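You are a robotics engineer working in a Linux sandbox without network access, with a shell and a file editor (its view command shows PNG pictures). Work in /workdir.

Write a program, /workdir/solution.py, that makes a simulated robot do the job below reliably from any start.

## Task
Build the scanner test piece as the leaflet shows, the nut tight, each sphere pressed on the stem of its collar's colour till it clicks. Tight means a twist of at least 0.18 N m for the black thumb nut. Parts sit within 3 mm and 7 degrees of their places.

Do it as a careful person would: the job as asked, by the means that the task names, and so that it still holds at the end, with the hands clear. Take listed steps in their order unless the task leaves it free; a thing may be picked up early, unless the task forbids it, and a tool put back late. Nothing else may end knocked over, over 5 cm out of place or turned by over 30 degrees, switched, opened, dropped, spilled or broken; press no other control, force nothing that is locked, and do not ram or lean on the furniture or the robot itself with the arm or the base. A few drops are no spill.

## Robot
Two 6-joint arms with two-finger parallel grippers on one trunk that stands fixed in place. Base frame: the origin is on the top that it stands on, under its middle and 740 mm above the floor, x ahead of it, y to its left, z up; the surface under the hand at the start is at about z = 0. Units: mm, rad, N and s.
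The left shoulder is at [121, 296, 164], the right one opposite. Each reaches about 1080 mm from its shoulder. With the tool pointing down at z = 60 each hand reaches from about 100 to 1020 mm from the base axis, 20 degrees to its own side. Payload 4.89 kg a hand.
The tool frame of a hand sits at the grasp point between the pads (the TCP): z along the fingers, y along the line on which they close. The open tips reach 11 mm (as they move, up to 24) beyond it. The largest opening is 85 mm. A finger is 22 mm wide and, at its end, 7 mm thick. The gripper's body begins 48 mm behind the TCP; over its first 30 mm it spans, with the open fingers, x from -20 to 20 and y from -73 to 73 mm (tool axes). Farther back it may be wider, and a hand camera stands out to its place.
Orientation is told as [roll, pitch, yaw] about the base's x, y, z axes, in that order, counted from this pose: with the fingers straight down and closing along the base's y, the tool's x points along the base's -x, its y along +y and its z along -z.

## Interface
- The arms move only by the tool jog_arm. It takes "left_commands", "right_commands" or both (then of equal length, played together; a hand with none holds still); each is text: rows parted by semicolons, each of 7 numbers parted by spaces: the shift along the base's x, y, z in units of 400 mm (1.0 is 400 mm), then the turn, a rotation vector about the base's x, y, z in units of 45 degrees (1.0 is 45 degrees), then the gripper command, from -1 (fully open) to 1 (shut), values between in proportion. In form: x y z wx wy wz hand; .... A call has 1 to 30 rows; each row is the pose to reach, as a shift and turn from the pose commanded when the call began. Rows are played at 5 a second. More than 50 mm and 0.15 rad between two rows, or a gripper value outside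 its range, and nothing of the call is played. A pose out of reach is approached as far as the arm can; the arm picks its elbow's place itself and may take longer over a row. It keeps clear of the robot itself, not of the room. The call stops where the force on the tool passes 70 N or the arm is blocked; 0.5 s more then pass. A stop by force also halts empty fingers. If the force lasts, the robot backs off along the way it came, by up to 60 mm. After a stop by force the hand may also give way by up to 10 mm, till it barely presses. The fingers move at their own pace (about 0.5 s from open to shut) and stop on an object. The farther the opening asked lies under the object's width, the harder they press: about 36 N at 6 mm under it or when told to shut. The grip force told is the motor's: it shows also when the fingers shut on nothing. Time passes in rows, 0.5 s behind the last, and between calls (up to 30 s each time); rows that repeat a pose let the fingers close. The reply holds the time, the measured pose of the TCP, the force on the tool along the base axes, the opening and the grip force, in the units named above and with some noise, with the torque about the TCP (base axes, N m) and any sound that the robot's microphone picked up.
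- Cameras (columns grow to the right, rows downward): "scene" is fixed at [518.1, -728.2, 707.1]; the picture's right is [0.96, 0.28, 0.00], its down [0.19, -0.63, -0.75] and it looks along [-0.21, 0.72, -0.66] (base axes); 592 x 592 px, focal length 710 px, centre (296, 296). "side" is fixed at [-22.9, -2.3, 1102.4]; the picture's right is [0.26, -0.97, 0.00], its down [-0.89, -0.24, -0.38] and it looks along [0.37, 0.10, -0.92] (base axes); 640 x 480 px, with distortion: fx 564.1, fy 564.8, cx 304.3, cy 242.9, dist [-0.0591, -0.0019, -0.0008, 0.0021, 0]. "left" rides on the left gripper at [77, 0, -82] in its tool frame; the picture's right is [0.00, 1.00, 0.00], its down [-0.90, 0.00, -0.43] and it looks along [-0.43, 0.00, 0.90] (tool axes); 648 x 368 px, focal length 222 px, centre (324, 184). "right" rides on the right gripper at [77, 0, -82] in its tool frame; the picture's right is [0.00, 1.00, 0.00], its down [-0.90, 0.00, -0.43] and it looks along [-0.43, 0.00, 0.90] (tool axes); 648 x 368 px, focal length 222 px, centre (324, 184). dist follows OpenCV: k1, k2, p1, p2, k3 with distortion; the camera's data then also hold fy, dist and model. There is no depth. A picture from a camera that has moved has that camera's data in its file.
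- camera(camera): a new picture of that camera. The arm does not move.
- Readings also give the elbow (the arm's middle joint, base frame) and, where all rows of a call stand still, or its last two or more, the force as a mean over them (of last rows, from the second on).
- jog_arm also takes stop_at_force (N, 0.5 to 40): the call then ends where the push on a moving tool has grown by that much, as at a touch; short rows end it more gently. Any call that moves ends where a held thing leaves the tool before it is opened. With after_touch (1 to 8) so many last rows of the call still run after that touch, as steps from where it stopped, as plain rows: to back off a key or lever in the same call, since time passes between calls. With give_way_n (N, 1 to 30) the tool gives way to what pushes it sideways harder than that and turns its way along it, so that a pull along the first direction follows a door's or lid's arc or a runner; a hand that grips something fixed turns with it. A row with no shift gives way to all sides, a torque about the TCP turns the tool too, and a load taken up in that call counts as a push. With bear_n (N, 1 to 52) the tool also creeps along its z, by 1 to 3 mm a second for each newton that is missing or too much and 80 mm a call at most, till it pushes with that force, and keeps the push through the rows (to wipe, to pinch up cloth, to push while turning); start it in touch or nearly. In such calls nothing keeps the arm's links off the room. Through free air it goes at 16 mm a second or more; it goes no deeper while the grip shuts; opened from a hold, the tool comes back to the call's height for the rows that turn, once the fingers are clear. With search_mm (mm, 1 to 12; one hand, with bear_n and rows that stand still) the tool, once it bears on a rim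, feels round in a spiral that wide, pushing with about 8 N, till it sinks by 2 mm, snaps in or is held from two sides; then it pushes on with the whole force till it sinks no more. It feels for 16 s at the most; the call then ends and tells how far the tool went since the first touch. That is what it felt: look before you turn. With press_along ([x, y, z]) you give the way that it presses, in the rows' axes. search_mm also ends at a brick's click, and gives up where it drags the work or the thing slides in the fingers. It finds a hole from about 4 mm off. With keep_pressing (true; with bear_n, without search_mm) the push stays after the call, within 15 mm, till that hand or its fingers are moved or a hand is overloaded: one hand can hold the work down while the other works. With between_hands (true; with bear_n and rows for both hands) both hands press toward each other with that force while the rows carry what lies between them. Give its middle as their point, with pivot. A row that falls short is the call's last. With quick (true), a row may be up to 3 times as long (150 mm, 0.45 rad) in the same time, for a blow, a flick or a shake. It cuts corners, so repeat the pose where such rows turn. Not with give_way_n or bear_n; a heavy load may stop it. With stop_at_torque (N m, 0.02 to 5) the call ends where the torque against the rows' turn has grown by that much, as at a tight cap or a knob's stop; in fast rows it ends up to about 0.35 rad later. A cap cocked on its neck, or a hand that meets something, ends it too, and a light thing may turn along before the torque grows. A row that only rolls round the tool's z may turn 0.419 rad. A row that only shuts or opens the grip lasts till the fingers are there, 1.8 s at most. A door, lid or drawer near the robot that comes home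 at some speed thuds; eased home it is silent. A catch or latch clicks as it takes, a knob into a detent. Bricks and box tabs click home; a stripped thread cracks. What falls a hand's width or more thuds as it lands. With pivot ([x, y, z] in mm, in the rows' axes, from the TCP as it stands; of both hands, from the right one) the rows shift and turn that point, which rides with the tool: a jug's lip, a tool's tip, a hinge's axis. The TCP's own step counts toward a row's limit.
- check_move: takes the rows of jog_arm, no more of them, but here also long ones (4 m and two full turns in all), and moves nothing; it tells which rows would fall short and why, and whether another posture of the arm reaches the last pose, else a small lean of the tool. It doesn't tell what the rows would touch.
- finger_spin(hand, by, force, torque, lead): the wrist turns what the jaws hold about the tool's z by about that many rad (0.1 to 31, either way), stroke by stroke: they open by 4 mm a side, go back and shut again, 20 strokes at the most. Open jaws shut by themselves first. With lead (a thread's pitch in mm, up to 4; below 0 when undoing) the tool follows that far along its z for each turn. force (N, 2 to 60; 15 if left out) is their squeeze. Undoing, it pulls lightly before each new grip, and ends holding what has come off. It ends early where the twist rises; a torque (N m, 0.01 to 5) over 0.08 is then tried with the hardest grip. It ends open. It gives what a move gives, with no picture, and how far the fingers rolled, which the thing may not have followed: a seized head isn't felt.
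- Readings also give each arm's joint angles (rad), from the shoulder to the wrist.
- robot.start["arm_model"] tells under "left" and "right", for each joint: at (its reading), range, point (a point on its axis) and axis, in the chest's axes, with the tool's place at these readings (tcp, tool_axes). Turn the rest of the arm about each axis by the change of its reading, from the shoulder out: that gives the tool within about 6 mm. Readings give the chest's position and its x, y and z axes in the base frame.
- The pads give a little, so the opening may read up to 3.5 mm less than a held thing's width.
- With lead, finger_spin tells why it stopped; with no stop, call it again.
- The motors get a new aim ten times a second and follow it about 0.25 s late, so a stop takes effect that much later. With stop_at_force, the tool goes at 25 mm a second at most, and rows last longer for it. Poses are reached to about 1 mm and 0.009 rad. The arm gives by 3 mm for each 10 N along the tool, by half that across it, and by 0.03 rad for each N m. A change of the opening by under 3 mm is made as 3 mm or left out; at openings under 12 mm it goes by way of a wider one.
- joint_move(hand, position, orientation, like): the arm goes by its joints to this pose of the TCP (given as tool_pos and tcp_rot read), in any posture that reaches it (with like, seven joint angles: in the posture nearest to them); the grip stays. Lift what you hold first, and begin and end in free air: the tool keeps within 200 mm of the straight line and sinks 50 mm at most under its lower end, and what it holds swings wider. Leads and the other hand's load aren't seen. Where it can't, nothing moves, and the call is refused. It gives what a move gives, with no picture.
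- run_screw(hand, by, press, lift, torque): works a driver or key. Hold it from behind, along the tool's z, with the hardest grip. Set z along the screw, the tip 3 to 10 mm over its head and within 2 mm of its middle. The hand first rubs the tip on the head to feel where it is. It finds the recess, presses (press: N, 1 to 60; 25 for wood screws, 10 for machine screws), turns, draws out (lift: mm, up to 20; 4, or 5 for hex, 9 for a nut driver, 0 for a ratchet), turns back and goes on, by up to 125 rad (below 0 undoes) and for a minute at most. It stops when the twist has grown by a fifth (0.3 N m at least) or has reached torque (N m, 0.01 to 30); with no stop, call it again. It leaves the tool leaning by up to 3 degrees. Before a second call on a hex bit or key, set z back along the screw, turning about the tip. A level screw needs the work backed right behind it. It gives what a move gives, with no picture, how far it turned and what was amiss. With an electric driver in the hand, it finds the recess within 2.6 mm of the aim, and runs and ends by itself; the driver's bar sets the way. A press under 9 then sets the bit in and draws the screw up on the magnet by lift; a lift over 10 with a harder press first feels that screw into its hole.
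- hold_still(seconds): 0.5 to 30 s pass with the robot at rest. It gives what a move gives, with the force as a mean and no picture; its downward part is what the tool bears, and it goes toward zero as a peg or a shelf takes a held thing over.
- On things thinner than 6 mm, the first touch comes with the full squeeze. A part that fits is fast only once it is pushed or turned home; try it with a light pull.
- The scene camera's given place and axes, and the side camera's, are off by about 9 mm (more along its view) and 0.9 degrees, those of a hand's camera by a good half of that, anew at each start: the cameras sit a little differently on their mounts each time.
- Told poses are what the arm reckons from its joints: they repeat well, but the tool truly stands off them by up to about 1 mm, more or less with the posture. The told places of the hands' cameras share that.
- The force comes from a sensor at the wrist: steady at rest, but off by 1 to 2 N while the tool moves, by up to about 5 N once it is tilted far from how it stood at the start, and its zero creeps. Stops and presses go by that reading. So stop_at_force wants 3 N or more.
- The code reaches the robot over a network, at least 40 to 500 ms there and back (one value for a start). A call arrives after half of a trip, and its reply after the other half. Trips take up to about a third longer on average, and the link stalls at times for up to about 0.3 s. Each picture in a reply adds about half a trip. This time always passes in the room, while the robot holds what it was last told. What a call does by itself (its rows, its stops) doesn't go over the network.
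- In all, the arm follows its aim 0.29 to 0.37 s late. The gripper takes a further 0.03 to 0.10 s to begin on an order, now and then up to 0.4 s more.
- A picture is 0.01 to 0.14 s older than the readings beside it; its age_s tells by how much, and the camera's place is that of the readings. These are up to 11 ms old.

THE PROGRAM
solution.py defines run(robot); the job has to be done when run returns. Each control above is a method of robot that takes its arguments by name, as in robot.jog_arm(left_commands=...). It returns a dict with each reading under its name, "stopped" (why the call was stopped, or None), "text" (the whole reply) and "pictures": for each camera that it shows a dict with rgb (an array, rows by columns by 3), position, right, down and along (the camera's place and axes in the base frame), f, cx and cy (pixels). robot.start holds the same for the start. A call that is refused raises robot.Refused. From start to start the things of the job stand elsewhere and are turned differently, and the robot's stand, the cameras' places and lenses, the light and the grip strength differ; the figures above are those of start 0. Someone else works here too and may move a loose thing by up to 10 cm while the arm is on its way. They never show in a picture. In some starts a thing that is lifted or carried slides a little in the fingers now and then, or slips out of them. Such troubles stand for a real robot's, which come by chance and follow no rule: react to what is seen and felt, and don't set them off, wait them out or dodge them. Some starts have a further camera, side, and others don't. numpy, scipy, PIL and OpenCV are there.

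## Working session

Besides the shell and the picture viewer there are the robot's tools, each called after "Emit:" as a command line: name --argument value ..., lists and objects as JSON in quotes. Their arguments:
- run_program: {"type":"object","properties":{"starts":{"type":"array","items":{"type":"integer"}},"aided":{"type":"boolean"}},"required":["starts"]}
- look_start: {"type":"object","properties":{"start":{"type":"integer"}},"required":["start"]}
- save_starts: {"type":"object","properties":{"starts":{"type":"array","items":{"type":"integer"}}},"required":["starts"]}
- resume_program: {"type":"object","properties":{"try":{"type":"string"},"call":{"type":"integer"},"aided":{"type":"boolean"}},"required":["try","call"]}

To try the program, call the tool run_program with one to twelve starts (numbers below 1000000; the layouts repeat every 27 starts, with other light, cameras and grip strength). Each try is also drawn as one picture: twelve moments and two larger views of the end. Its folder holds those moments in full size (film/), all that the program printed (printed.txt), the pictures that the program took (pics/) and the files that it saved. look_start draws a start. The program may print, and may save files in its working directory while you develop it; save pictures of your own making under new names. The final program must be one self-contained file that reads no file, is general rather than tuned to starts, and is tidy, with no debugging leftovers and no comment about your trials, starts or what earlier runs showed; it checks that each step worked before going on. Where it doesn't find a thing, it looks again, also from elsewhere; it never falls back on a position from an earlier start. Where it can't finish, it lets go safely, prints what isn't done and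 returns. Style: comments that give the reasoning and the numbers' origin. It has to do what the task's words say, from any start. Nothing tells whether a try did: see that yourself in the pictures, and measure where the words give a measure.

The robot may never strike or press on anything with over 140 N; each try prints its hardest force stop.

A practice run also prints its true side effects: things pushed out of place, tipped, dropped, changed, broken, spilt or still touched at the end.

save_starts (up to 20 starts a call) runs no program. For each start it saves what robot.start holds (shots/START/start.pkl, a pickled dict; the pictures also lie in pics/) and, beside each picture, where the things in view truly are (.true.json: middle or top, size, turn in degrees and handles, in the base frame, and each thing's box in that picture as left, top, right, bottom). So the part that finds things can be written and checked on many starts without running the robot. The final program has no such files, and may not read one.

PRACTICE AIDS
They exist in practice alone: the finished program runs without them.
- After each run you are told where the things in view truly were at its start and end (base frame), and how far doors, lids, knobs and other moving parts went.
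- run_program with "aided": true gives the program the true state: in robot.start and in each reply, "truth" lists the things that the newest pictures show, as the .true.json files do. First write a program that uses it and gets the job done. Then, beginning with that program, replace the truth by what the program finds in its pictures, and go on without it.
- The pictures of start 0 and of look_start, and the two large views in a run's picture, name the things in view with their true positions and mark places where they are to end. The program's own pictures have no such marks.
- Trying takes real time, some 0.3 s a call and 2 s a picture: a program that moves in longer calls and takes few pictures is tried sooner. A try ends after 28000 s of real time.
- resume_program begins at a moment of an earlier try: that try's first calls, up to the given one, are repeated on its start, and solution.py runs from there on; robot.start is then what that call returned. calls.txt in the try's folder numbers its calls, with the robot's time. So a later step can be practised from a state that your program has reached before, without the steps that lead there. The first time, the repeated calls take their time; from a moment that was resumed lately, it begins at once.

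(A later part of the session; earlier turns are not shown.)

```bash
cd /workdir; ls; wc -l src/*.py; ls runs | tail -30
```

```text
dev
ov.py
ov2.py
pics
runs
shots
solution.py
src
src_013
src_015
src_018
src_024
src_025
src_030
src_035
start0
v
   267 src/10_shapes.py
    88 src/15_kit.py
   374 src/30_arm.py
   470 src/40_vision.py
   224 src/50_plan.py
   627 src/60_job.py
  2050 total
031_start140
031_start141
031_start142
031_start143
031_start144
032_start138
032_start144
032_start145
032_start146
033_start138
034_start138
035_start147
035_start148
035_start149
035_start150
035_start151
035_start152
035_start153
035_start154
035_start155
035_start156
035_start157
035_start158
036_start154
038_start150
038_start152
038_start153
038_start156
038_start157
038_start158
```

```bash
cd /workdir; cat src/10_shapes.py src/15_kit.py
```

```text
"""Builds the scanner test piece: step plates, thumb nut, cone, stems, spheres.

The hand cameras are calibrated on the white dots of the base, and every part
is found by fitting its known shape to the edges in several pictures. A planner
with a model of both arms and the room then picks a grip that suits the part's
place as well as its seat; a part that lies too awkwardly for that is first
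carried or pushed into the open. Each part is measured again in the fingers just
before it is set in, and looked at when the hand has let go and at the end.

Units are mm, rad and N. A pose is a 4 x 4 matrix in the robot's base frame.
"""
import collections
import contextlib
import functools
import itertools
import re

import cv2
import numpy as np
from scipy.optimize import least_squares
from scipy.spatial.transform import Rotation


class Trouble(Exception):
    """A step did not work; whoever catches this may look and try again."""


class Lost(Trouble):
    """A part was looked for all over the table, in vain."""


class Awkward(Trouble):
    """A part is held so that it has to be put down and taken anew."""


# ------------------------------------------------------------------- poses

X, Y, Z = np.eye(3)
DOWN = np.diag([-1.0, 1.0, -1.0])   # tool axes at roll, pitch and yaw 0


def turn(vector):
    return Rotation.from_rotvec(np.array(vector, float)).as_matrix()


def turn_vector(matrix):
    return Rotation.from_matrix(matrix).as_rotvec()


def frame(rotation=np.eye(3), place=(0, 0, 0)):
    """One pose, or a stack of them where either argument is a stack."""
    rotation, place = np.asarray(rotation, float), np.asarray(place, float)
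    pose = np.zeros(np.broadcast_shapes(rotation.shape[:-2], place.shape[:-1]) + (4, 4))
    pose[..., :3, :3], pose[..., :3, 3], pose[..., 3, 3] = rotation, place, 1
    return pose


def shift(vector):
    return frame(place=vector)


def level(x, y, z=0.0, yaw=0.0):
    return frame(turn(yaw * Z), (x, y, z))


def inverse(pose):
    return np.linalg.inv(pose)


def apply(pose, points):
    return np.asarray(points, float) @ pose[:3, :3].T + pose[:3, 3]


def carried(poses, points):
    """The points at each pose of a stack."""
    return points @ poses[:, :3, :3].transpose(0, 2, 1) + poses[:, None, :3, 3]


def length(vectors):
    return np.sqrt(np.einsum('...i,...i', vectors, vectors))


def unit(vectors):
    return vectors / np.maximum(length(vectors), 1e-9)[..., None]


def angle(a, b):
    return np.arccos(np.clip(np.sum(unit(a) * unit(b), -1), -1, 1))


def swing(a, b):
    """The shortest turn that takes direction a to direction b."""
    axis = np.cross(a, b)
    if length(axis) < 1e-6:
        axis = np.cross(a, X if abs(a[0]) < 0.9 else Y)
    return turn(unit(axis) * angle(a, b))


def around(count):
    """So many level unit vectors, evenly spread."""
    a = np.arange(count) * 2 * np.pi / count
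    return np.c_[np.cos(a), np.sin(a), 0 * a]


def yaw_of(pose):
    return np.arctan2(pose[1, 0], pose[0, 0])


def tilt_of(pose):
    return angle(pose[..., :3, 2], Z)


def along(a, b, step):
    """Points from a to b, at most one step apart."""
    a, b = np.array(a, float), np.array(b, float)
    return np.linspace(a, b, int(np.ceil(length(np.atleast_1d(b - a)) / step)) + 1)


# ------------------------------------------------------------------ shapes
# A thing is a union of convex pieces. A piece tells the signed distance of
# points from it, and the edges that it shows to an eye: points, the edge's
# direction there, and whether the point lies on the piece's outline.

class Round:
    """A cylinder or cut cone that stands along z."""

    def __init__(self, radius, low, high, colour=None, top_radius=None, at=(0, 0)):
        self.r0, self.r1 = radius, radius if top_radius is None else top_radius
        self.low, self.high, self.colour = low, high, colour
        self.foot = np.array([*at, 0.0])
        self.middle = self.foot + Z * (low + high) / 2
        self.reach = np.hypot(max(self.r0, self.r1), (high - low) / 2)
        self.slope = (self.r0 - self.r1) / (high - low)

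    def distance(self, p):
        out = np.hypot(p[:, 0] - self.foot[0], p[:, 1] - self.foot[1])
        side = (out - self.r0 + self.slope * (np.clip(p[:, 2], self.low, self.high) - self.low))
        side /= np.hypot(1, self.slope)
        end = np.maximum(self.low - p[:, 2], p[:, 2] - self.high)
        return (np.hypot(np.maximum(side, 0), np.maximum(end, 0))
                + np.minimum(np.maximum(side, end), 0))

    def skin(self):
        ring = around(12)
        return np.vstack([self.foot + r * ring + z * Z for r, z in
                          along((self.r0, self.low), (self.r1, self.high), 9)])

    def edges(self, eye):
        eye = eye - self.foot
        points, ways, outline = [], [], []
        for r, z, sign in ((self.r0, self.low, -1), (self.r1, self.high, 1)):
            ring = around(int(np.clip(2.5 * r, 10, 36)))
            rim = r * ring + z * Z
            side_seen = np.sum((eye - rim) * (ring + self.slope * Z), 1) > 0
            end_seen = sign * (eye[2] - z) > 0
            seen = side_seen | end_seen
            points.append(rim[seen])
            ways.append(np.cross(Z, ring[seen]))
            outline.append((side_seen != end_seen)[seen])
        cosine = (self.r0 - self.slope * (eye[2] - self.low)) / max(length(eye[:2]), 1e-6)
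        if abs(cosine) < 1:
            for a in np.arctan2(eye[1], eye[0]) + np.arccos(cosine) * np.array([-1, 1]):
                out = np.array([np.cos(a), np.sin(a), 0])
                line = along(self.r0 * out + self.low * Z, self.r1 * out + self.high * Z, 2.2)
                points.append(line[1:-1])
                ways.append(np.tile(unit(line[-1] - line[0]), (len(line) - 2, 1)))
                outline.append(np.ones(len(line) - 2, bool))
        return np.vstack(points) + self.foot, np.vstack(ways), np.concatenate(outline)


class Ball:
    def __init__(self, radius, height, colour=None):
        self.reach, self.middle, self.colour = radius, height * Z, colour

    def distance(self, p):
        return length(p - self.middle) - self.reach

    def skin(self):
        corners = np.array([c for c in itertools.product((-1, 0, 1), repeat=3) if any(c)])
        return self.middle + self.reach * unit(corners)

    def edges(self, eye):
        way, sine = unit(eye - self.middle), min(self.reach / length(eye - self.middle), 0.99)
        ring = around(40) @ swing(Z, way).T
        rim = self.middle + self.reach * (sine * way + np.sqrt(1 - sine ** 2) * ring)
        return rim, np.cross(way, ring), np.ones(len(rim), bool)


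class Block:
    def __init__(self, half_x, half_y, low, high, colour=None, at=(0, 0)):
        self.half = np.array([half_x, half_y, (high - low) / 2])
        self.middle = np.array([*at, (low + high) / 2])
        self.reach, self.colour = length(self.half), colour

    def distance(self, p):
        out = np.abs(p - self.middle) - self.half
        return length(np.maximum(out, 0)) + np.minimum(out.max(1), 0)

    def skin(self):
        corners = np.array([c for c in itertools.product((-1, 0, 1), repeat=3) if any(c)])
        return self.middle + corners * self.half

    def edges(self, eye):
        eye = eye - self.middle
        points, ways, outline = [np.zeros((0, 3))], [np.zeros((0, 3))], [np.zeros(0, bool)]
        for (i, j, k), a, b in itertools.product(((0, 1, 2), (1, 2, 0), (2, 0, 1)), (-1, 1), (-1, 1)):
            first, second = a * eye[j] > self.half[j], b * eye[k] > self.half[k]
            if first or second:
                count = int(np.clip(self.half[i] / 1.6, 2, 14))
                line = np.empty((count, 3))
                line[:, i] = self.half[i] * ((2 * np.arange(count) + 1) / count - 1)
                line[:, j], line[:, k] = a * self.half[j], b * self.half[k]
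                points.append(line)
                ways.append(np.tile(np.eye(3)[i], (count, 1)))
                outline.append(np.full(count, first != second))
        return np.vstack(points) + self.middle, np.vstack(ways), np.concatenate(outline)


class Hole:
    """The rim of a round or square hole in a face that looks up (+1) or down (-1)."""
    colour, reach = None, -np.inf

    def __init__(self, radius, height, facing=1, square=False):
        self.middle, self.facing, out = height * Z, facing, around(16)
        self.rim, self.ways = radius * out + self.middle, np.cross(Z, out)
        if square:
            out = np.repeat(around(4), 4, 0)
            self.ways = np.cross(Z, out)
            self.rim = radius * (out + np.tile((-0.66, -0.22, 0.22, 0.66), 4)[:, None] * self.ways) + self.middle

    def skin(self):
        return np.zeros((0, 3))

    def edges(self, eye):
        count = 16 if self.facing * unit(eye - self.middle)[2] > 0.3 else 0
        return self.rim[:count], self.ways[:count], np.ones(count, bool)


class Thing:
    """Pieces at a pose; the pose is None while the thing's place is not known."""
    colour = None

    def __init__(self, name, pieces, pose=None):
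        self.name, self.pieces, self.pose = name, pieces, pose
        self.skin = np.vstack([piece.skin() for piece in pieces])
        self.middle = (self.skin.min(0) + self.skin.max(0)) / 2
        self.reach = length(self.skin - self.middle).max() + 1

    @property
    def place(self):
        return apply(self.pose, self.middle)

    def local_distance(self, points, horizon=40.0):
        """Signed distance of points in the thing's own frame, up to the horizon."""
        result = np.full(len(points), horizon)
        for piece in self.pieces:
            near = np.flatnonzero(length(points - piece.middle) < piece.reach + horizon)
            if len(near):
                result[near] = np.minimum(result[near], piece.distance(points[near]))
        return result

    def distance(self, points, horizon=40.0):
        result = np.full(len(points), horizon)
        near = np.flatnonzero(length(points - self.place) < self.reach + horizon)
        if len(near):
            result[near] = self.local_distance(apply(inverse(self.pose), points[near]), horizon)
        return result


# ----------------------------------------------------------------- the kit
# Sizes were measured in calibrated close-ups and by touch. Each part's frame
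# has its origin in the middle of its underside, and z up as it is to be built.

OTHER, TABLE, LIGHT, DARK, RED, ORANGE, YELLOW, GREEN, BLUE, HIDDEN = range(10)

BASE_TOP, BOARD_TOP = 23.0, 8.0
DOTS = np.c_[[(-112, 4), (-70, -48), (-66, 62), (-20, 57), (10, 20), (22, 65), (66, 55), (70, -50),
              (108, -6)], np.full(9, BASE_TOP + 0.3)]
POST, PIN = (-35.0, 0.0), (48.0, 0.0)
POST_TOP, STUD_TOP, PIN_TOP, SOCKET_TOP = 53.0, 69.0, 34.0, 40.5
# For each colour: its socket on the base, the stem's length, the sphere's radius.
COLOURS = {'red': (RED, (105, -55), 54, 12.5), 'yellow': (YELLOW, (-105, -55), 72, 15.0),
           'green': (GREEN, (105, 55), 90, 17.5), 'blue': (BLUE, (-105, 55), 108, 20.0)}
STEM_FOOT, STEM_PIN = 18.2, 7.3
NUT_BOSS, NUT_TOP = 4.5, 17.0
LEAFLET_LEAN = frame(turn(np.radians(30) * Y))


def make_base():
    pieces = [Block(130, 80, 0, BASE_TOP), Block(6, 6, BASE_TOP, POST_TOP, at=POST),
              Round(4, POST_TOP, STUD_TOP, at=POST), Round(6, BASE_TOP, PIN_TOP, at=PIN)]
    return Thing('base', pieces + [Round(10.5, BASE_TOP, SOCKET_TOP, at=at) for _, at, _, _ in COLOURS.values()])


def make_fittings(base_pose):
    """What is coloured on the base: the brass pin and the rings round the sockets."""
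    rings = [Round(15, BASE_TOP, BASE_TOP + 6, at=at) for _, at, _, _ in COLOURS.values()]
    return Thing('fittings', make_base().pieces[1:] + rings, base_pose)


def make_board(with_holders):
    pieces = [Block(130, 115, 0, BOARD_TOP)]
    if with_holders:
        pieces += [Round(10, BOARD_TOP, 24, at=(85, y)) for y in (-81, -27, 27, 81)]
        pieces += [Round(14, BOARD_TOP, 11, at=(x, y)) for x in (-80, 5) for y in (-45, 45)]
    return Thing('board', pieces)


def make_leaflet(half_width=210):
    """The leaflet and its prop, as a slab that leans back from the middle of its front edge."""
    return Thing('leaflet', [Block(85, half_width, 0, 306, at=(85, 0))])


class Part(Thing):
    """A loose part of the test piece.

    seat: its pose on the base; entry: how far above that it meets what takes it;
    width and grip_height: the highest place at which the pads can hold it.
    """

    def __init__(self, name, kind, pieces, colour, seat, entry, width, grip_height):
        super().__init__(name, pieces)
        self.kind, self.colour, self.seat, self.entry = kind, colour, level(*seat), entry
        self.width, self.grip_point = width, grip_height * Z
        self.marked = next((piece for piece in pieces if piece.colour == colour), pieces[0])
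        self.seated = self.fast = False   # it was seen on its seat; it was felt tight, or heard to click
        self.last_seen = None
        self.shunned = []                 # tool poses that did not work with it

    @property
    def done(self):
        return self.seated and (self.fast or self.kind not in ('nut', 'sphere'))


def make_parts():
    """The parts in the leaflet's order; within a step the low ones first, to keep the hand clear."""
    parts = []
    for k, (size, width) in enumerate((('large', 56), ('medium', 44), ('small', 32))):
        z = BASE_TOP + 10 * k
        pieces = [Block(width / 2, width / 2, 0, 10), Hole(6.3, 10, square=True)]
        parts.append(Part(f'{size} step plate', 'plate', pieces, None, (*POST, z), STUD_TOP - z, width, 10))
    pieces = [Round(13.8, NUT_BOSS, NUT_TOP, DARK), Round(7.5, 0, NUT_BOSS, DARK), Hole(4.2, NUT_TOP), Hole(4.2, 0, -1)]
    parts.append(Part('thumb nut', 'nut', pieces, DARK, (*POST, POST_TOP), STUD_TOP - POST_TOP, 28, NUT_TOP))
    parts.append(Part('cone', 'cone', [Round(20.2, 0, 14, ORANGE), Round(20.2, 14, 45, ORANGE, top_radius=4.5)],
                      ORANGE, (*PIN, BASE_TOP), PIN_TOP - BASE_TOP, 40, 13))
    for name, (colour, at, tall, _) in COLOURS.items():
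        pieces = [Round(7.2, STEM_FOOT, tall - STEM_PIN, colour), Round(4.7, 0, STEM_FOOT),
                  Round(2.6, tall - STEM_PIN, tall - 0.5)]
        parts.append(Part(f'{name} stem', 'stem', pieces, colour, (*at, BASE_TOP),
                          SOCKET_TOP - BASE_TOP, 15, tall - 21))
    for name, (colour, at, tall, radius) in COLOURS.items():
        pieces = [Ball(radius, 7.7 + radius), Round(9, 0, 9.5, colour)]
        parts.append(Part(f'{name} sphere', 'sphere', pieces, colour, (*at, BASE_TOP + tall - STEM_PIN),
                          STEM_PIN, 2 * radius, 7.7 + radius))
    return parts
```

```bash
cd /workdir; cat src/40_vision.py
```

```text
# ---------------------------------------------------------------- pictures

# The hand camera in the tool frame: the picture's right, down and line of sight.
CAMERA = frame(np.c_[Y, (-0.9026, 0, -0.4305), (-0.4305, 0, 0.9026)], (77, 0, -82))
TABLE_GREEN = np.array([0.748, 1.0, 0.929])   # the table's colour under white light
HUES = {RED: (-20, 12), ORANGE: (12, 35), YELLOW: (35, 70), GREEN: (105, 160), BLUE: (195, 245)}
# The mix of red, green and blue that sets each colour off from grey and from the table.
TINTS = {RED: (1, -0.5, -0.5), ORANGE: (1, -0.2, -0.8), YELLOW: (0.6, 0.4, -1), GREEN: (-0.2, 1, -0.8),
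         BLUE: (-0.2, -0.8, 1), DARK: (-0.2, -0.4, -0.3)}


def sample(image, pixels, nearest=False, outside=0):
    """The image at pixel places of any shape."""
    flat = np.reshape(pixels, (-1, 2)).astype(np.float32)
    rows = np.resize(flat, (len(flat) // 1024 + 1, 1024, 2))   # remap wants under 32767 a side
    values = cv2.remap(image, rows, None, cv2.INTER_NEAREST if nearest else cv2.INTER_LINEAR,
                       borderValue=outside)
    return values.reshape(rows.size // 2, -1)[:len(flat)].reshape(np.shape(pixels)[:-1] + image.shape[2:])


def flat_grid(xs, ys, z):
    return np.stack(np.broadcast_arrays(np.asarray(xs, float)[None], np.asarray(ys, float)[:, None], z), -1)


class View:
    """A hand camera's picture, balanced to white, with a colour label for each pixel."""

    def __init__(self, arm, picture, rods):
        self.arm, self.gap, self.rods, self.rgb = arm, arm.gap, rods, picture['rgb']
        # The camera is placed from the tool's reading, so that the error of this
        # reading drops out of a short move to what the picture shows.
        self.tool = arm.tool.copy()
        self.told = self.tool @ CAMERA
        self.focal, self.centre = picture['f'], np.array([picture['cx'], picture['cy']]) - 0.5
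        self.develop()

    def develop(self):
        """Applies what is known so far of the camera's mount and colour cast."""
        self.pose = self.told @ self.arm.mount
        self.place, self.world = self.pose[:3, 3], inverse(self.pose)
        self.image = cv2.GaussianBlur((self.rgb / self.arm.cast).astype(np.float32), (0, 0), 0.6)
        hue, saturation, value = cv2.split(cv2.cvtColor(self.image, cv2.COLOR_RGB2HSV))
        self.labels = np.where((saturation < 0.13) & (value > 95), LIGHT, OTHER).astype(np.uint8)
        self.labels[(value < 95) & (saturation * value < 22)] = DARK
        self.labels[(abs(hue - 165) < 25) & (abs(saturation - 0.3) < 0.15) & (value > 50)] = TABLE
        for label, (low, high) in HUES.items():
            self.labels[((hue - low) % 360 < high - low) & (saturation > 0.48) & (saturation * value > 20)] = label
        self.slopes = [cv2.Sobel(self.image, -1, dx, 1 - dx, scale=1 / 8) for dx in (1, 0)]
        # How far the camera sees at each pixel before the robot itself is in the way.
        centres, radii = rod_balls(self.rods)
        hand = hand_balls(self.gap)
        hand = hand[(hand[:, 2] > -95) & (hand[:, 0] < 30)]   # the rest is beside the lens
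        centres = np.vstack([centres[0], apply(self.tool, hand[:, :3])])
        radii = np.r_[radii + 18, hand[:, 3] + 1]   # the arms' feet flare out
        ranges, shell = length(centres - self.place), Ball(1.08, 0).skin()   # a hull as large as the unit ball
        self.sight = np.full(self.labels.shape, 1e4, np.float32)
        for k in np.argsort(-ranges):
            self.paint(self.sight, centres[k] + radii[k] * shell, ranges[k])

    def project(self, points):
        local = apply(self.world, points)
        ahead = local[..., 2:]
        return np.where(ahead > 5, self.focal * local[..., :2] / np.maximum(ahead, 5) + self.centre, -9999.0)

    def paint(self, image, points, value):
        """Fills the convex hull of the points."""
        pixels = self.project(points)
        pixels = pixels[pixels[:, 0] > -9999]
        if len(pixels) > 2:
            cv2.fillConvexPoly(image, cv2.convexHull(np.rint(pixels).astype(np.int32)), value)

    def without(self, things, grow=2.0):
        """The labels with the robot and these things blanked out."""
        labels = np.where(self.sight < 1e4, HIDDEN, self.labels).astype(np.uint8)
        for thing in things:
            for piece in thing.pieces:
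                skin = piece.skin()
                self.paint(labels, apply(thing.pose, skin + grow * np.sign(np.round(skin - piece.middle, 3))), HIDDEN)
        return labels

    def label_at(self, points, labels=None):
        pixels = self.project(points)
        found = sample(self.labels if labels is None else labels, pixels, True, HIDDEN)
        return np.where(length(points - self.place) > sample(self.sight, pixels, True), HIDDEN, found)


def colour_cast(views):
    """The camera's tint, from the table, which fills much of these pictures."""
    rgb = np.vstack([view.rgb[::4, ::4].reshape(-1, 3) for view in views]) + 1.0
    ratios = rgb / rgb[:, 1:2]
    table = (rgb[:, 1] > 90) & (abs(ratios - TABLE_GREEN).max(1) < 0.12)
    if table.mean() < 0.05:
        raise Trouble('the table was not seen')
    return np.median(ratios[table], 0) / TABLE_GREEN


# ----------------------------------------------------- the room and the base

CELL = 2.5   # of the plan views, mm
PLAN_X, PLAN_Y = np.arange(0, 900, CELL), np.arange(-750, 950, CELL)


def plan_view(views, z):
    """For each label, the share of the views that show it at each cell of a level plane."""
    seen = np.array([view.label_at(flat_grid(PLAN_X, PLAN_Y, z)) for view in views])
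    count = np.sum(seen != HIDDEN, 0)
    return [(np.sum(seen == label, 0) / np.maximum(count, 1)).astype(np.float32) for label in range(HIDDEN)]


def best_rectangle(inside, outside, half, yaws, where, rim=10):
    """The pose at which a rectangle holds most of one map, and a rim round it most of another."""
    best = (-np.inf, None)
    size = [int(round(h / CELL)) * 2 + 1 for h in half]
    for yaw in yaws:
        # Turn the maps, so that the rectangle is upright and its sums are box filters.
        pose = level(*np.mean(where, 1), 0, yaw)
        reach = np.arange(-(r := length(np.ptp(where, axis=1)) / 2 + max(half) + rim), r, CELL)
        grid = apply(pose, flat_grid(reach, reach, 0))
        cells = (grid[..., :2] - (PLAN_X[0], PLAN_Y[0])) / CELL

        def band(values, wide, narrow):
            boxes = [(size[0] + 2 * n, size[1] + 2 * n) for n in (wide, narrow)]
            sums = [cv2.boxFilter(values, -1, box, normalize=False) for box in boxes]
            return (sums[0] - sums[1]) / float(np.prod(boxes[0]) - np.prod(boxes[1]))

        cells_wide = int(rim / CELL)
        inner = sample(inside, cells)
        score = (band(inner, 0, -cells_wide) + band(sample(outside, cells), cells_wide, 0)
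                 + cv2.blur(inner, size) / 2)
        score[np.any((grid[..., :2] < np.min(where, 1)) | (grid[..., :2] > np.max(where, 1)), -1)] = -np.inf
        at = np.unravel_index(np.argmax(score), score.shape)
        if score[at] > best[0]:
            best = (score[at], level(*grid[at], yaw))
    return best


def dots_seen(view, base_pose, radius, labels=None):
    """The white dots found within so many mm of where the base's pose puts them, as (numbers, pixels)."""
    step, half = 0.5, 7.0
    near, far = np.arange(-half, half + 0.1, step), np.arange(-half - radius, half + radius + 0.1, step)
    disc = np.clip(0.5 + (3 - length(flat_grid(near, near, 0))) / 1.2, 0, 1).astype(np.float32)
    numbers, pixels = [], []
    for number, dot in enumerate(DOTS):
        patch = sample(view.image, view.project(apply(base_pose, dot + flat_grid(far, far, 0)))).min(2)
        match = cv2.matchTemplate(patch, disc, cv2.TM_CCOEFF_NORMED)
        row, column = np.unravel_index(np.argmax(match[1:-1, 1:-1]), np.subtract(match.shape, 2)) + np.array([1, 1])
        # The peak's place between the cells, from a parabola through its neighbours.
        peak = [at + (a - c) / (2 * min(a - 2 * b + c, -1e-6)) for at, (a, b, c) in
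                ((column, match[row, column - 1:column + 2]), (row, match[row - 1:row + 2, column]))]
        point = apply(base_pose, dot + (*(step * np.array(peak) - radius), 0))
        if (match[row, column] > 0.85 and np.ptp(patch[row:row + len(near), column:column + len(near)]) > 40
                and np.all(view.label_at(point + 4 * around(4), labels) != HIDDEN)):
            numbers.append(number)
            pixels.append(view.project(point))
    return np.array(numbers, int), np.reshape(pixels, (-1, 2))


def nudge(values):
    return frame(turn(values[3:]), values[:3])


def calibrate(views, base_pose):
    """Fits the base's pose and this hand's camera mount to the dots in its views; returns the pose."""
    arm = views[0].arm
    for radius in (16, 6, 2.5):
        seen = [dots_seen(view, base_pose, radius) for view in views]
        if sum(len(numbers) >= 3 for numbers, _ in seen) < 3:
            raise Trouble('too few of the dots on the base were seen')

        def misses(x):
            pose, rows = base_pose @ level(*x[6:8], 0, x[8]), [x[:6] / (10, 10, 10, 0.02, 0.02, 0.02) * 0.3]
            for view, (numbers, pixels) in zip(views, seen):
                local = apply(inverse(view.told @ nudge(x[:6])) @ pose, DOTS[numbers])
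                rows.append((view.focal * local[:, :2] / local[:, 2:] + view.centre - pixels).ravel())
            return np.concatenate(rows)

        start = np.r_[arm.mount[:3, 3], turn_vector(arm.mount[:3, :3]), 0, 0, 0]
        x = least_squares(misses, start, loss='soft_l1', f_scale=0.3, x_scale='jac').x
        arm.mount = nudge(x[:6])
        note('calibrate', arm.hand, x, np.std(misses(x)[6:]), len(misses(x)) // 2 - 3)  #dev
        base_pose = base_pose @ level(*x[6:8], 0, x[8])
        for view in views:
            view.develop()
    return base_pose


def base_in(view, base_pose, things):
    """The base's pose as this one picture has it, and so free of the arm's error in this posture."""
    numbers, pixels = dots_seen(view, base_pose, 5, view.without(things))
    if len(numbers) < 2:
        return None

    def misses(x):
        seen = view.project(apply(base_pose @ nudge(x), DOTS[numbers]))
        return np.r_[(seen - pixels).ravel(), 0.25 * x / (1.5, 1.5, 0.6, 0.002, 0.002, 0.01)]

    result = least_squares(misses, np.zeros(6), loss='soft_l1', f_scale=0.4, x_scale='jac')
    note('base_in', numbers, result.x[:3], np.degrees(result.x[3:]), np.abs(result.fun[:-6]).max())  #dev
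    return base_pose @ nudge(result.x) if np.median(np.abs(result.fun[:-6])) < 0.6 else None


def find_base(views):
    """The base's pose to a few mm: a dark slab, turned so that the rings have their colours."""
    shares = plan_view(views, BASE_TOP)
    _, pose = best_rectangle(shares[DARK], 1 - shares[DARK] - shares[OTHER], (130, 80), np.radians(range(0, 180, 3)),
                             ((100, 520), (-260, 260)))

    def rings(pose):
        near = flat_grid(np.arange(-22, 23, 2), np.arange(-22, 23, 2), 0)
        return sum(sample(shares[colour], (apply(pose, near + (*at, 0))[..., :2] - (PLAN_X[0], PLAN_Y[0])) / CELL).sum()
                   for colour, at, _, _ in COLOURS.values())

    return max((pose, pose @ level(0, 0, 0, np.pi)), key=rings)


def find_walls(views):
    """x of the wall ahead and y of the one to the left: where the table ends."""
    table = cv2.erode((plan_view(views, 0.0)[TABLE] > 0.5).astype(np.uint8), np.ones((3, 3)))
    return np.array([cells[table.sum(axis) > 12][-1] + CELL for axis, cells in enumerate((PLAN_X, PLAN_Y))])


def find_leaflet(views, wall):
    """Its pose, from the straight edge along which it meets the table."""
    table = plan_view(views, 0.0)[TABLE]
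    _, pose = best_rectangle(1 - table, table, (20, 210), np.radians(np.arange(-10, 10.1, 0.5)),
                             ((380, wall - 100), (-300, 300)))
    return pose @ shift(-20 * X) @ LEAFLET_LEAN


def find_board(board, views, side):
    shares = plan_view(views, BOARD_TOP)
    _, pose = best_rectangle(shares[LIGHT], shares[TABLE], (130, 115), np.radians(range(-30, 31, 2)),
                             ((150, 480), (side * 80, side * 520)))
    return fit(board, pose, views, (20, 20, 0, 0, 0, 0.2), reaches=(6, 4, 2, 2))


# ------------------------------------------------- fitting shapes to edges

def in_sight(points, eye, distance, steps):
    """Which points the eye sees, past whatever the distance function stands for."""
    probes = points[:, None] + unit(eye - points)[:, None] * steps[:, None]
    return distance(probes.reshape(-1, 3), 1.0).reshape(len(points), len(steps)).min(1) > -0.3


class Edges:
    """The edges that a thing at a pose shows in a view: points, their normals in the picture, weights."""

    def __init__(self, thing, pose, view, others=()):
        eye, rows = apply(inverse(pose), view.place), []
        for piece in thing.pieces:
            points, ways, outline = piece.edges(eye)
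            rows.append(np.c_[points, ways, np.where(outline, 1, 0.5)])
        rows = np.vstack(rows)
        if len(thing.pieces) > 1:
            rows = rows[in_sight(rows[:, :3], eye, thing.local_distance, np.arange(0.9, 7, 0.5) ** 2)]
        line = along(apply(pose, thing.middle), view.place, 10)
        for other in others:
            if other is not thing and other.distance(line, 200).min() < thing.reach:
                rows = rows[in_sight(apply(pose, rows[:, :3]), view.place, other.distance, np.arange(1, 220, 4))]
        self.view, self.points, self.weights = view, apply(pose, rows[:, :3]), rows[:, 6]
        ways = unit(view.project(self.points + 0.1 * rows[:, 3:6] @ pose[:3, :3].T) - view.project(self.points))
        self.normals = ways[:, ::-1] * (1, -1)
        # To either side of each edge, is the thing's own colour due?
        across = 1.6 * self.normals @ view.pose[:3, :2].T
        self.sides = np.stack([self.points + across, self.points - across])
        self.due = coloured(thing, eye, apply(inverse(pose), self.sides.reshape(-1, 3))).reshape(2, -1)
        # The black nut blends with the base when it lies there; then any edge counts, not only its colour's.
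        self.blends = thing.colour == DARK and 4 < apply(pose, thing.middle)[2] - BASE_TOP < 18
        tint = TINTS.get(None if self.blends else thing.colour, (0, 0, 0))
        self.tints = np.outer(self.due[0] * 1.0 - self.due[1], tint).astype(np.float32)

    def contrast(self, pixels):
        """How sharply the picture changes across each edge, less its change along it.

        Where the thing's colour ends, only that colour counts, so that shadows do not mislead.
        """
        right, down = (sample(slope, pixels) for slope in self.view.slopes)
        u, v = self.normals.T[..., None].astype(np.float32)
        across, lengthwise = right * u + down * v, right * v - down * u
        tinted = np.sum(across * self.tints, -1) - np.abs(np.sum(lengthwise * self.tints, -1))
        plain = (length(across) - length(lengthwise)) * (1.6 if self.blends else 1)   # edges are fainter in the dark
        return np.maximum(np.where(self.tints.any(1), 2 * tinted, plain), 0)


def coloured(thing, eye, points):
    """Whether the eye first meets a piece of the thing's own colour on its way to each point."""
    depth, own = np.full(len(points), np.inf), np.zeros(len(points), bool)
    if thing.colour in TINTS:
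        probes = (points[:, None] + unit(points - eye)[:, None] * np.arange(-30, 31, 1.5)[:, None]).reshape(-1, 3)
        for piece in thing.pieces:
            if not isinstance(piece, Hole):
                inside = piece.distance(probes).reshape(len(points), 41) < 0
                first = np.where(inside.any(1), np.argmax(inside, 1), np.inf)
                own, depth = np.where(first < depth, piece.colour == thing.colour, own), np.minimum(first, depth)
    return own


def sureness(strength):
    """From 0 to 1. Grain makes about 2 grey levels a pixel, a faint edge about 8."""
    return strength / (strength + 8)


def likeness(part, pose, views, others=(), offsets=np.zeros((1, 3))):
    """From 0 to 1, how well the pictures show the part at this pose, for each offset from it."""
    edge, edge_count, agreed, disputed = np.zeros((4, len(offsets)))
    for view in views:
        edges = Edges(part, pose, view, others)
        points = edges.points + offsets[:, None]
        seen = edges.weights * (view.label_at(points) != HIDDEN)
        edge += np.sum(seen * sureness(edges.contrast(view.project(points))), 1)
        edge_count += seen.sum(1)
        labels = view.label_at(edges.sides + offsets[:, None, None])
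        agreed += np.sum(edges.due & (labels == part.colour), (1, 2))
        wrong = (edges.due != (labels == part.colour)) & (edges.due | (not edges.blends))
        disputed += np.sum(wrong & (labels != HIDDEN), (1, 2))
    colour = (agreed + 2) / (agreed + disputed / 2 + 4) if part.colour else 1
    return edge / (edge_count + 8) * colour


def fit(thing, pose, views, spread=(10, 10, 10, 0.5, 0.5, 0.5), anchor=None, others=(), reaches=(4, 3, 2, 1.2, 1)):
    """Moves the pose till the thing's edges lie on edges in the pictures.

    spread: how far it is expected to be off, along and about the anchor's axes.
    reaches: how many mm each round looks to either side for an edge.
    """
    anchor = shift(apply(pose, thing.middle)) if anchor is None else anchor
    start, x, prior = pose, np.zeros(6), np.diag(1 / np.maximum(spread, 1e-5) ** 2)
    for reach in reaches:
        slopes, misses, weights = [np.zeros((0, 6))], [[]], [[]]
        for view in views:
            edges = Edges(thing, pose, view, others)
            points, normals, local = edges.points, edges.normals, apply(view.world, edges.points)
            scale = view.focal / max(length(apply(pose, thing.middle) - view.place), 50)   # pixels a mm
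            window = max(reach * scale, 1.5) + 0.5
            offsets = along(-window, window, 0.5)
            profile = edges.contrast(view.project(points) + offsets[:, None, None] * normals).T
            left, middle, right = profile[:, :-2], profile[:, 1:-1], profile[:, 2:]
            peaks = (middle > left) & (middle >= right)
            merit = sureness(middle) * peaks * np.exp(-0.7 * (offsets[1:-1] / window) ** 2)
            at = np.arange(len(points)), np.argmax(merit, 1)
            between = (left[at] - right[at]) / (2 * np.minimum(left[at] - 2 * middle[at] + right[at], -1e-6))
            miss = offsets[1:-1][at[1]] + np.clip(between, -0.5, 0.5) * (offsets[1] - offsets[0])
            depth = np.maximum(local[:, 2:], 5)
            # How many pixels each edge moves along its normal for each mm that its point moves.
            push = view.focal / depth * np.c_[normals, -np.sum(normals * local[:, :2], 1) / depth[:, 0]]
            push = push @ view.pose[:3, :3].T
            lever = points - anchor[:3, 3] - anchor[:3, :3] @ x[:3]
            slopes.append(np.c_[push @ anchor[:3, :3], np.cross(lever, push) @ anchor[:3, :3]] / scale)
            misses.append(miss / scale)
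            weights.append(edges.weights * merit[at] ** 2 * (view.label_at(points) != HIDDEN) * scale ** 2)
        slopes, misses, weights = np.vstack(slopes), np.concatenate(misses), np.concatenate(weights)
        step = np.zeros(6)
        for tolerance in reach * np.array([1.0, 0.6, 0.4, 0.3]):
            # Neighbouring points share their errors, so each is trusted to a pixel only.
            trust = weights / (1 + ((misses - slopes @ step) / tolerance) ** 2) ** 2
            step = np.linalg.solve(slopes.T * trust @ slopes + prior, slopes.T * trust @ misses - prior @ x)
        x = np.r_[x[:3] + step[:3], turn_vector(turn(step[3:]) @ turn(x[3:]))]
        pose = anchor @ nudge(x) @ inverse(anchor) @ start
    return pose


# ------------------------------------------------------------ finding parts

def resting_turns(part):
    """The ways the part may lie: flat, propped on a board's edge, on its side, or on its head."""
    if part.kind == 'plate':
        return [turn(yaw * Z) for yaw in np.radians(np.arange(0, 90, 9))]
    tilts = {'nut': {20: 6, 43: 10, 90: 8, 180: 1}, 'cone': {18: 8, 110: 12}, 'stem': {90: 24},
             'sphere': {40: 8, 73: 14, 102: 12, 140: 8, 180: 1}}[part.kind]
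    return [np.eye(3)] + [turn(np.radians(tilt) * axis) for tilt, count in tilts.items() for axis in around(count)]


def rested(part, pose):
    """The pose, raised where the pictures' error has sunk it into the table, a board or the base."""
    sunk = np.array([0, BOARD_TOP, BASE_TOP]) - apply(pose, part.skin)[:, 2].min()
    return shift(sunk[(sunk > 0) & (sunk < 2)].sum() * Z) @ pose


def way_up(part, pose, views, others):
    """The pose, or for a loose nut the one turned end for end if that is likelier."""
    if part.kind != 'nut' or pose[2, 3] > POST_TOP - 10:
        return pose

    def merit(option):
        # The boss's edges are faint, so a true pose that shows it to the camera scores about a sixth less.
        shown = np.mean([max(unit(option[:3, 3] - view.place) @ option[:3, 2], 0) for view in views])
        return likeness(part, option, views, others)[0] * (1 + 0.17 * min(shown / 0.4, 1))

    turned = fit(part, pose @ frame(turn(np.pi * X), (NUT_BOSS + NUT_TOP) * Z), views, others=others)
    note('way up', merit(turned) / merit(pose))  #dev
    return max(pose, turned, key=merit)


def clues(part, views, base, known):
    """Spots where the part's colour, or a plate's hole, shows in several views; the best first."""
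    spots = []
    known = [*known, make_fittings(base.pose)]   # a dropped part may lie on the base
    for z in {'stem': (40.0, 10.0), 'sphere': (14.0, part.width + 8)}.get(part.kind, (17.0,)):
        grid = flat_grid(PLAN_X[:300], PLAN_Y, 10.0)
        on_base = base.distance(grid.reshape(-1, 3), 1.0).reshape(grid.shape[:2]) < 0
        grid[..., 2] = z + on_base * (BASE_TOP - BOARD_TOP / 2)
        votes, count = np.zeros((2, *grid.shape[:2]), np.float32)
        for view in views:
            pixels = view.project(grid)
            labels = view.label_at(grid, view.without(known))
            near = (length(grid - view.place) < 1.8 * view.place[2]) & (labels != HIDDEN)
            if part.kind == 'plate':
                # The hole is darker than every point of a ring on the plate's top.
                grey = cv2.GaussianBlur(sample(view.image, pixels).min(2) * near, (0, 0), 0.8)
                ring = np.zeros((11, 11), np.uint8)
                cv2.circle(ring, (5, 5), 5, 1)
                vote = np.clip((cv2.erode(grey, ring) - grey) / 60, 0, 1)
            else:
                marked = labels == part.colour
                if part.colour == DARK and np.any(marked & on_base):
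                    # The base is as dark as the nut, but for the nut's bore and its shaded side.
                    grey = sample(view.image, pixels).mean(2)
                    shaded = on_base & (grey < 0.6 * np.median(grey[marked & on_base]))
                    marked &= shaded | (view.label_at(grid, view.without([base])) != HIDDEN)
                vote = cv2.blur(marked.astype(np.float32), (7, 7))
            votes += vote * near
            count += near
        votes = cv2.GaussianBlur(votes / (count + 1), (0, 0), 1.2)
        peaks = (votes == cv2.dilate(votes, np.ones((13, 13)))) & (votes > 0.004)
        spots += zip(votes[peaks], grid[peaks])
    return [spot for _, spot in sorted(spots, key=lambda pair: -pair[0])]


def strays(views, things, walls):
    """Spots on the table where something as light and as small as a ball lies that is none of these things."""
    grid = flat_grid(PLAN_X, PLAN_Y, 15.0)
    seen = np.array([view.label_at(grid, view.without(things, 5)) for view in views])
    light = (np.sum(seen == LIGHT, 0) > np.sum(seen == TABLE, 0) + 1) & np.all(grid[..., :2] < walls - 22, -1)
    solid = cv2.morphologyEx(light.astype(np.uint8), cv2.MORPH_OPEN, np.ones((6, 6)))
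    _, _, stats, middles = cv2.connectedComponentsWithStats(solid)
    return [grid[row, column] for column, row in middles[stats[:, cv2.CC_STAT_AREA] < (60 / CELL) ** 2].astype(int)]


def best_views(views, spot, count=4):
    showing = [view for view in views if np.mean(view.label_at(spot + 12 * around(6)) != HIDDEN) > 0.6]
    return sorted(showing, key=lambda view: length(view.place - spot))[:count]


def possible(part, pose, others):
    """From 0 to 1. A board's edge can pass for a plate and the base's for the nut, but only if sunk into them."""
    if part.kind not in ('plate', 'nut'):
        return 1.0
    rim = apply(pose, part.skin[length(part.skin[:, :2]) > 1])   # the post may be in the middle
    firm = [thing for thing in others if thing is not part and getattr(thing, 'seated', thing.name != 'leaflet')]
    least = min(rim[:, 2].min(), *(thing.distance(rim).min() for thing in firm))
    return np.interp(least, (-5, -3), (0, 1))   # true poses are measured up to 3 mm too low


def match(part, spot, views, base, others):
    """The part's best pose near a spot, and its likeness."""
    views = best_views(views, spot)
    span = np.arange(-15, 15.1, 2.5) if part.kind in ('sphere', 'nut') else np.arange(-8, 8.1, 2)
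    floors = [(0.0, BOARD_TOP)] + [(BASE_TOP,)] * int(base.distance(spot[None] * (1, 1, 0))[0] < 12)
    guesses = []
    for rotation, heights in itertools.product(resting_turns(part), floors):
        offsets = np.vstack([flat_grid(span, span, height - heights[0]).reshape(-1, 3) for height in heights])
        height = heights[0] - (part.skin @ rotation[2]).min()
        pose = frame(rotation, (*(spot - rotation @ part.marked.middle)[:2], height))
        scores = likeness(part, pose, views, offsets=offsets)
        guesses.append((scores.max(), shift(offsets[np.argmax(scores)]) @ pose))
    poses = [fit(part, pose, views, others=others) for _, pose in sorted(guesses, key=lambda pair: -pair[0])[:3]]
    scores = [possible(part, pose, others) * likeness(part, pose, views, others)[0] for pose in poses]
    return max(scores), poses[np.argmax(scores)]
```

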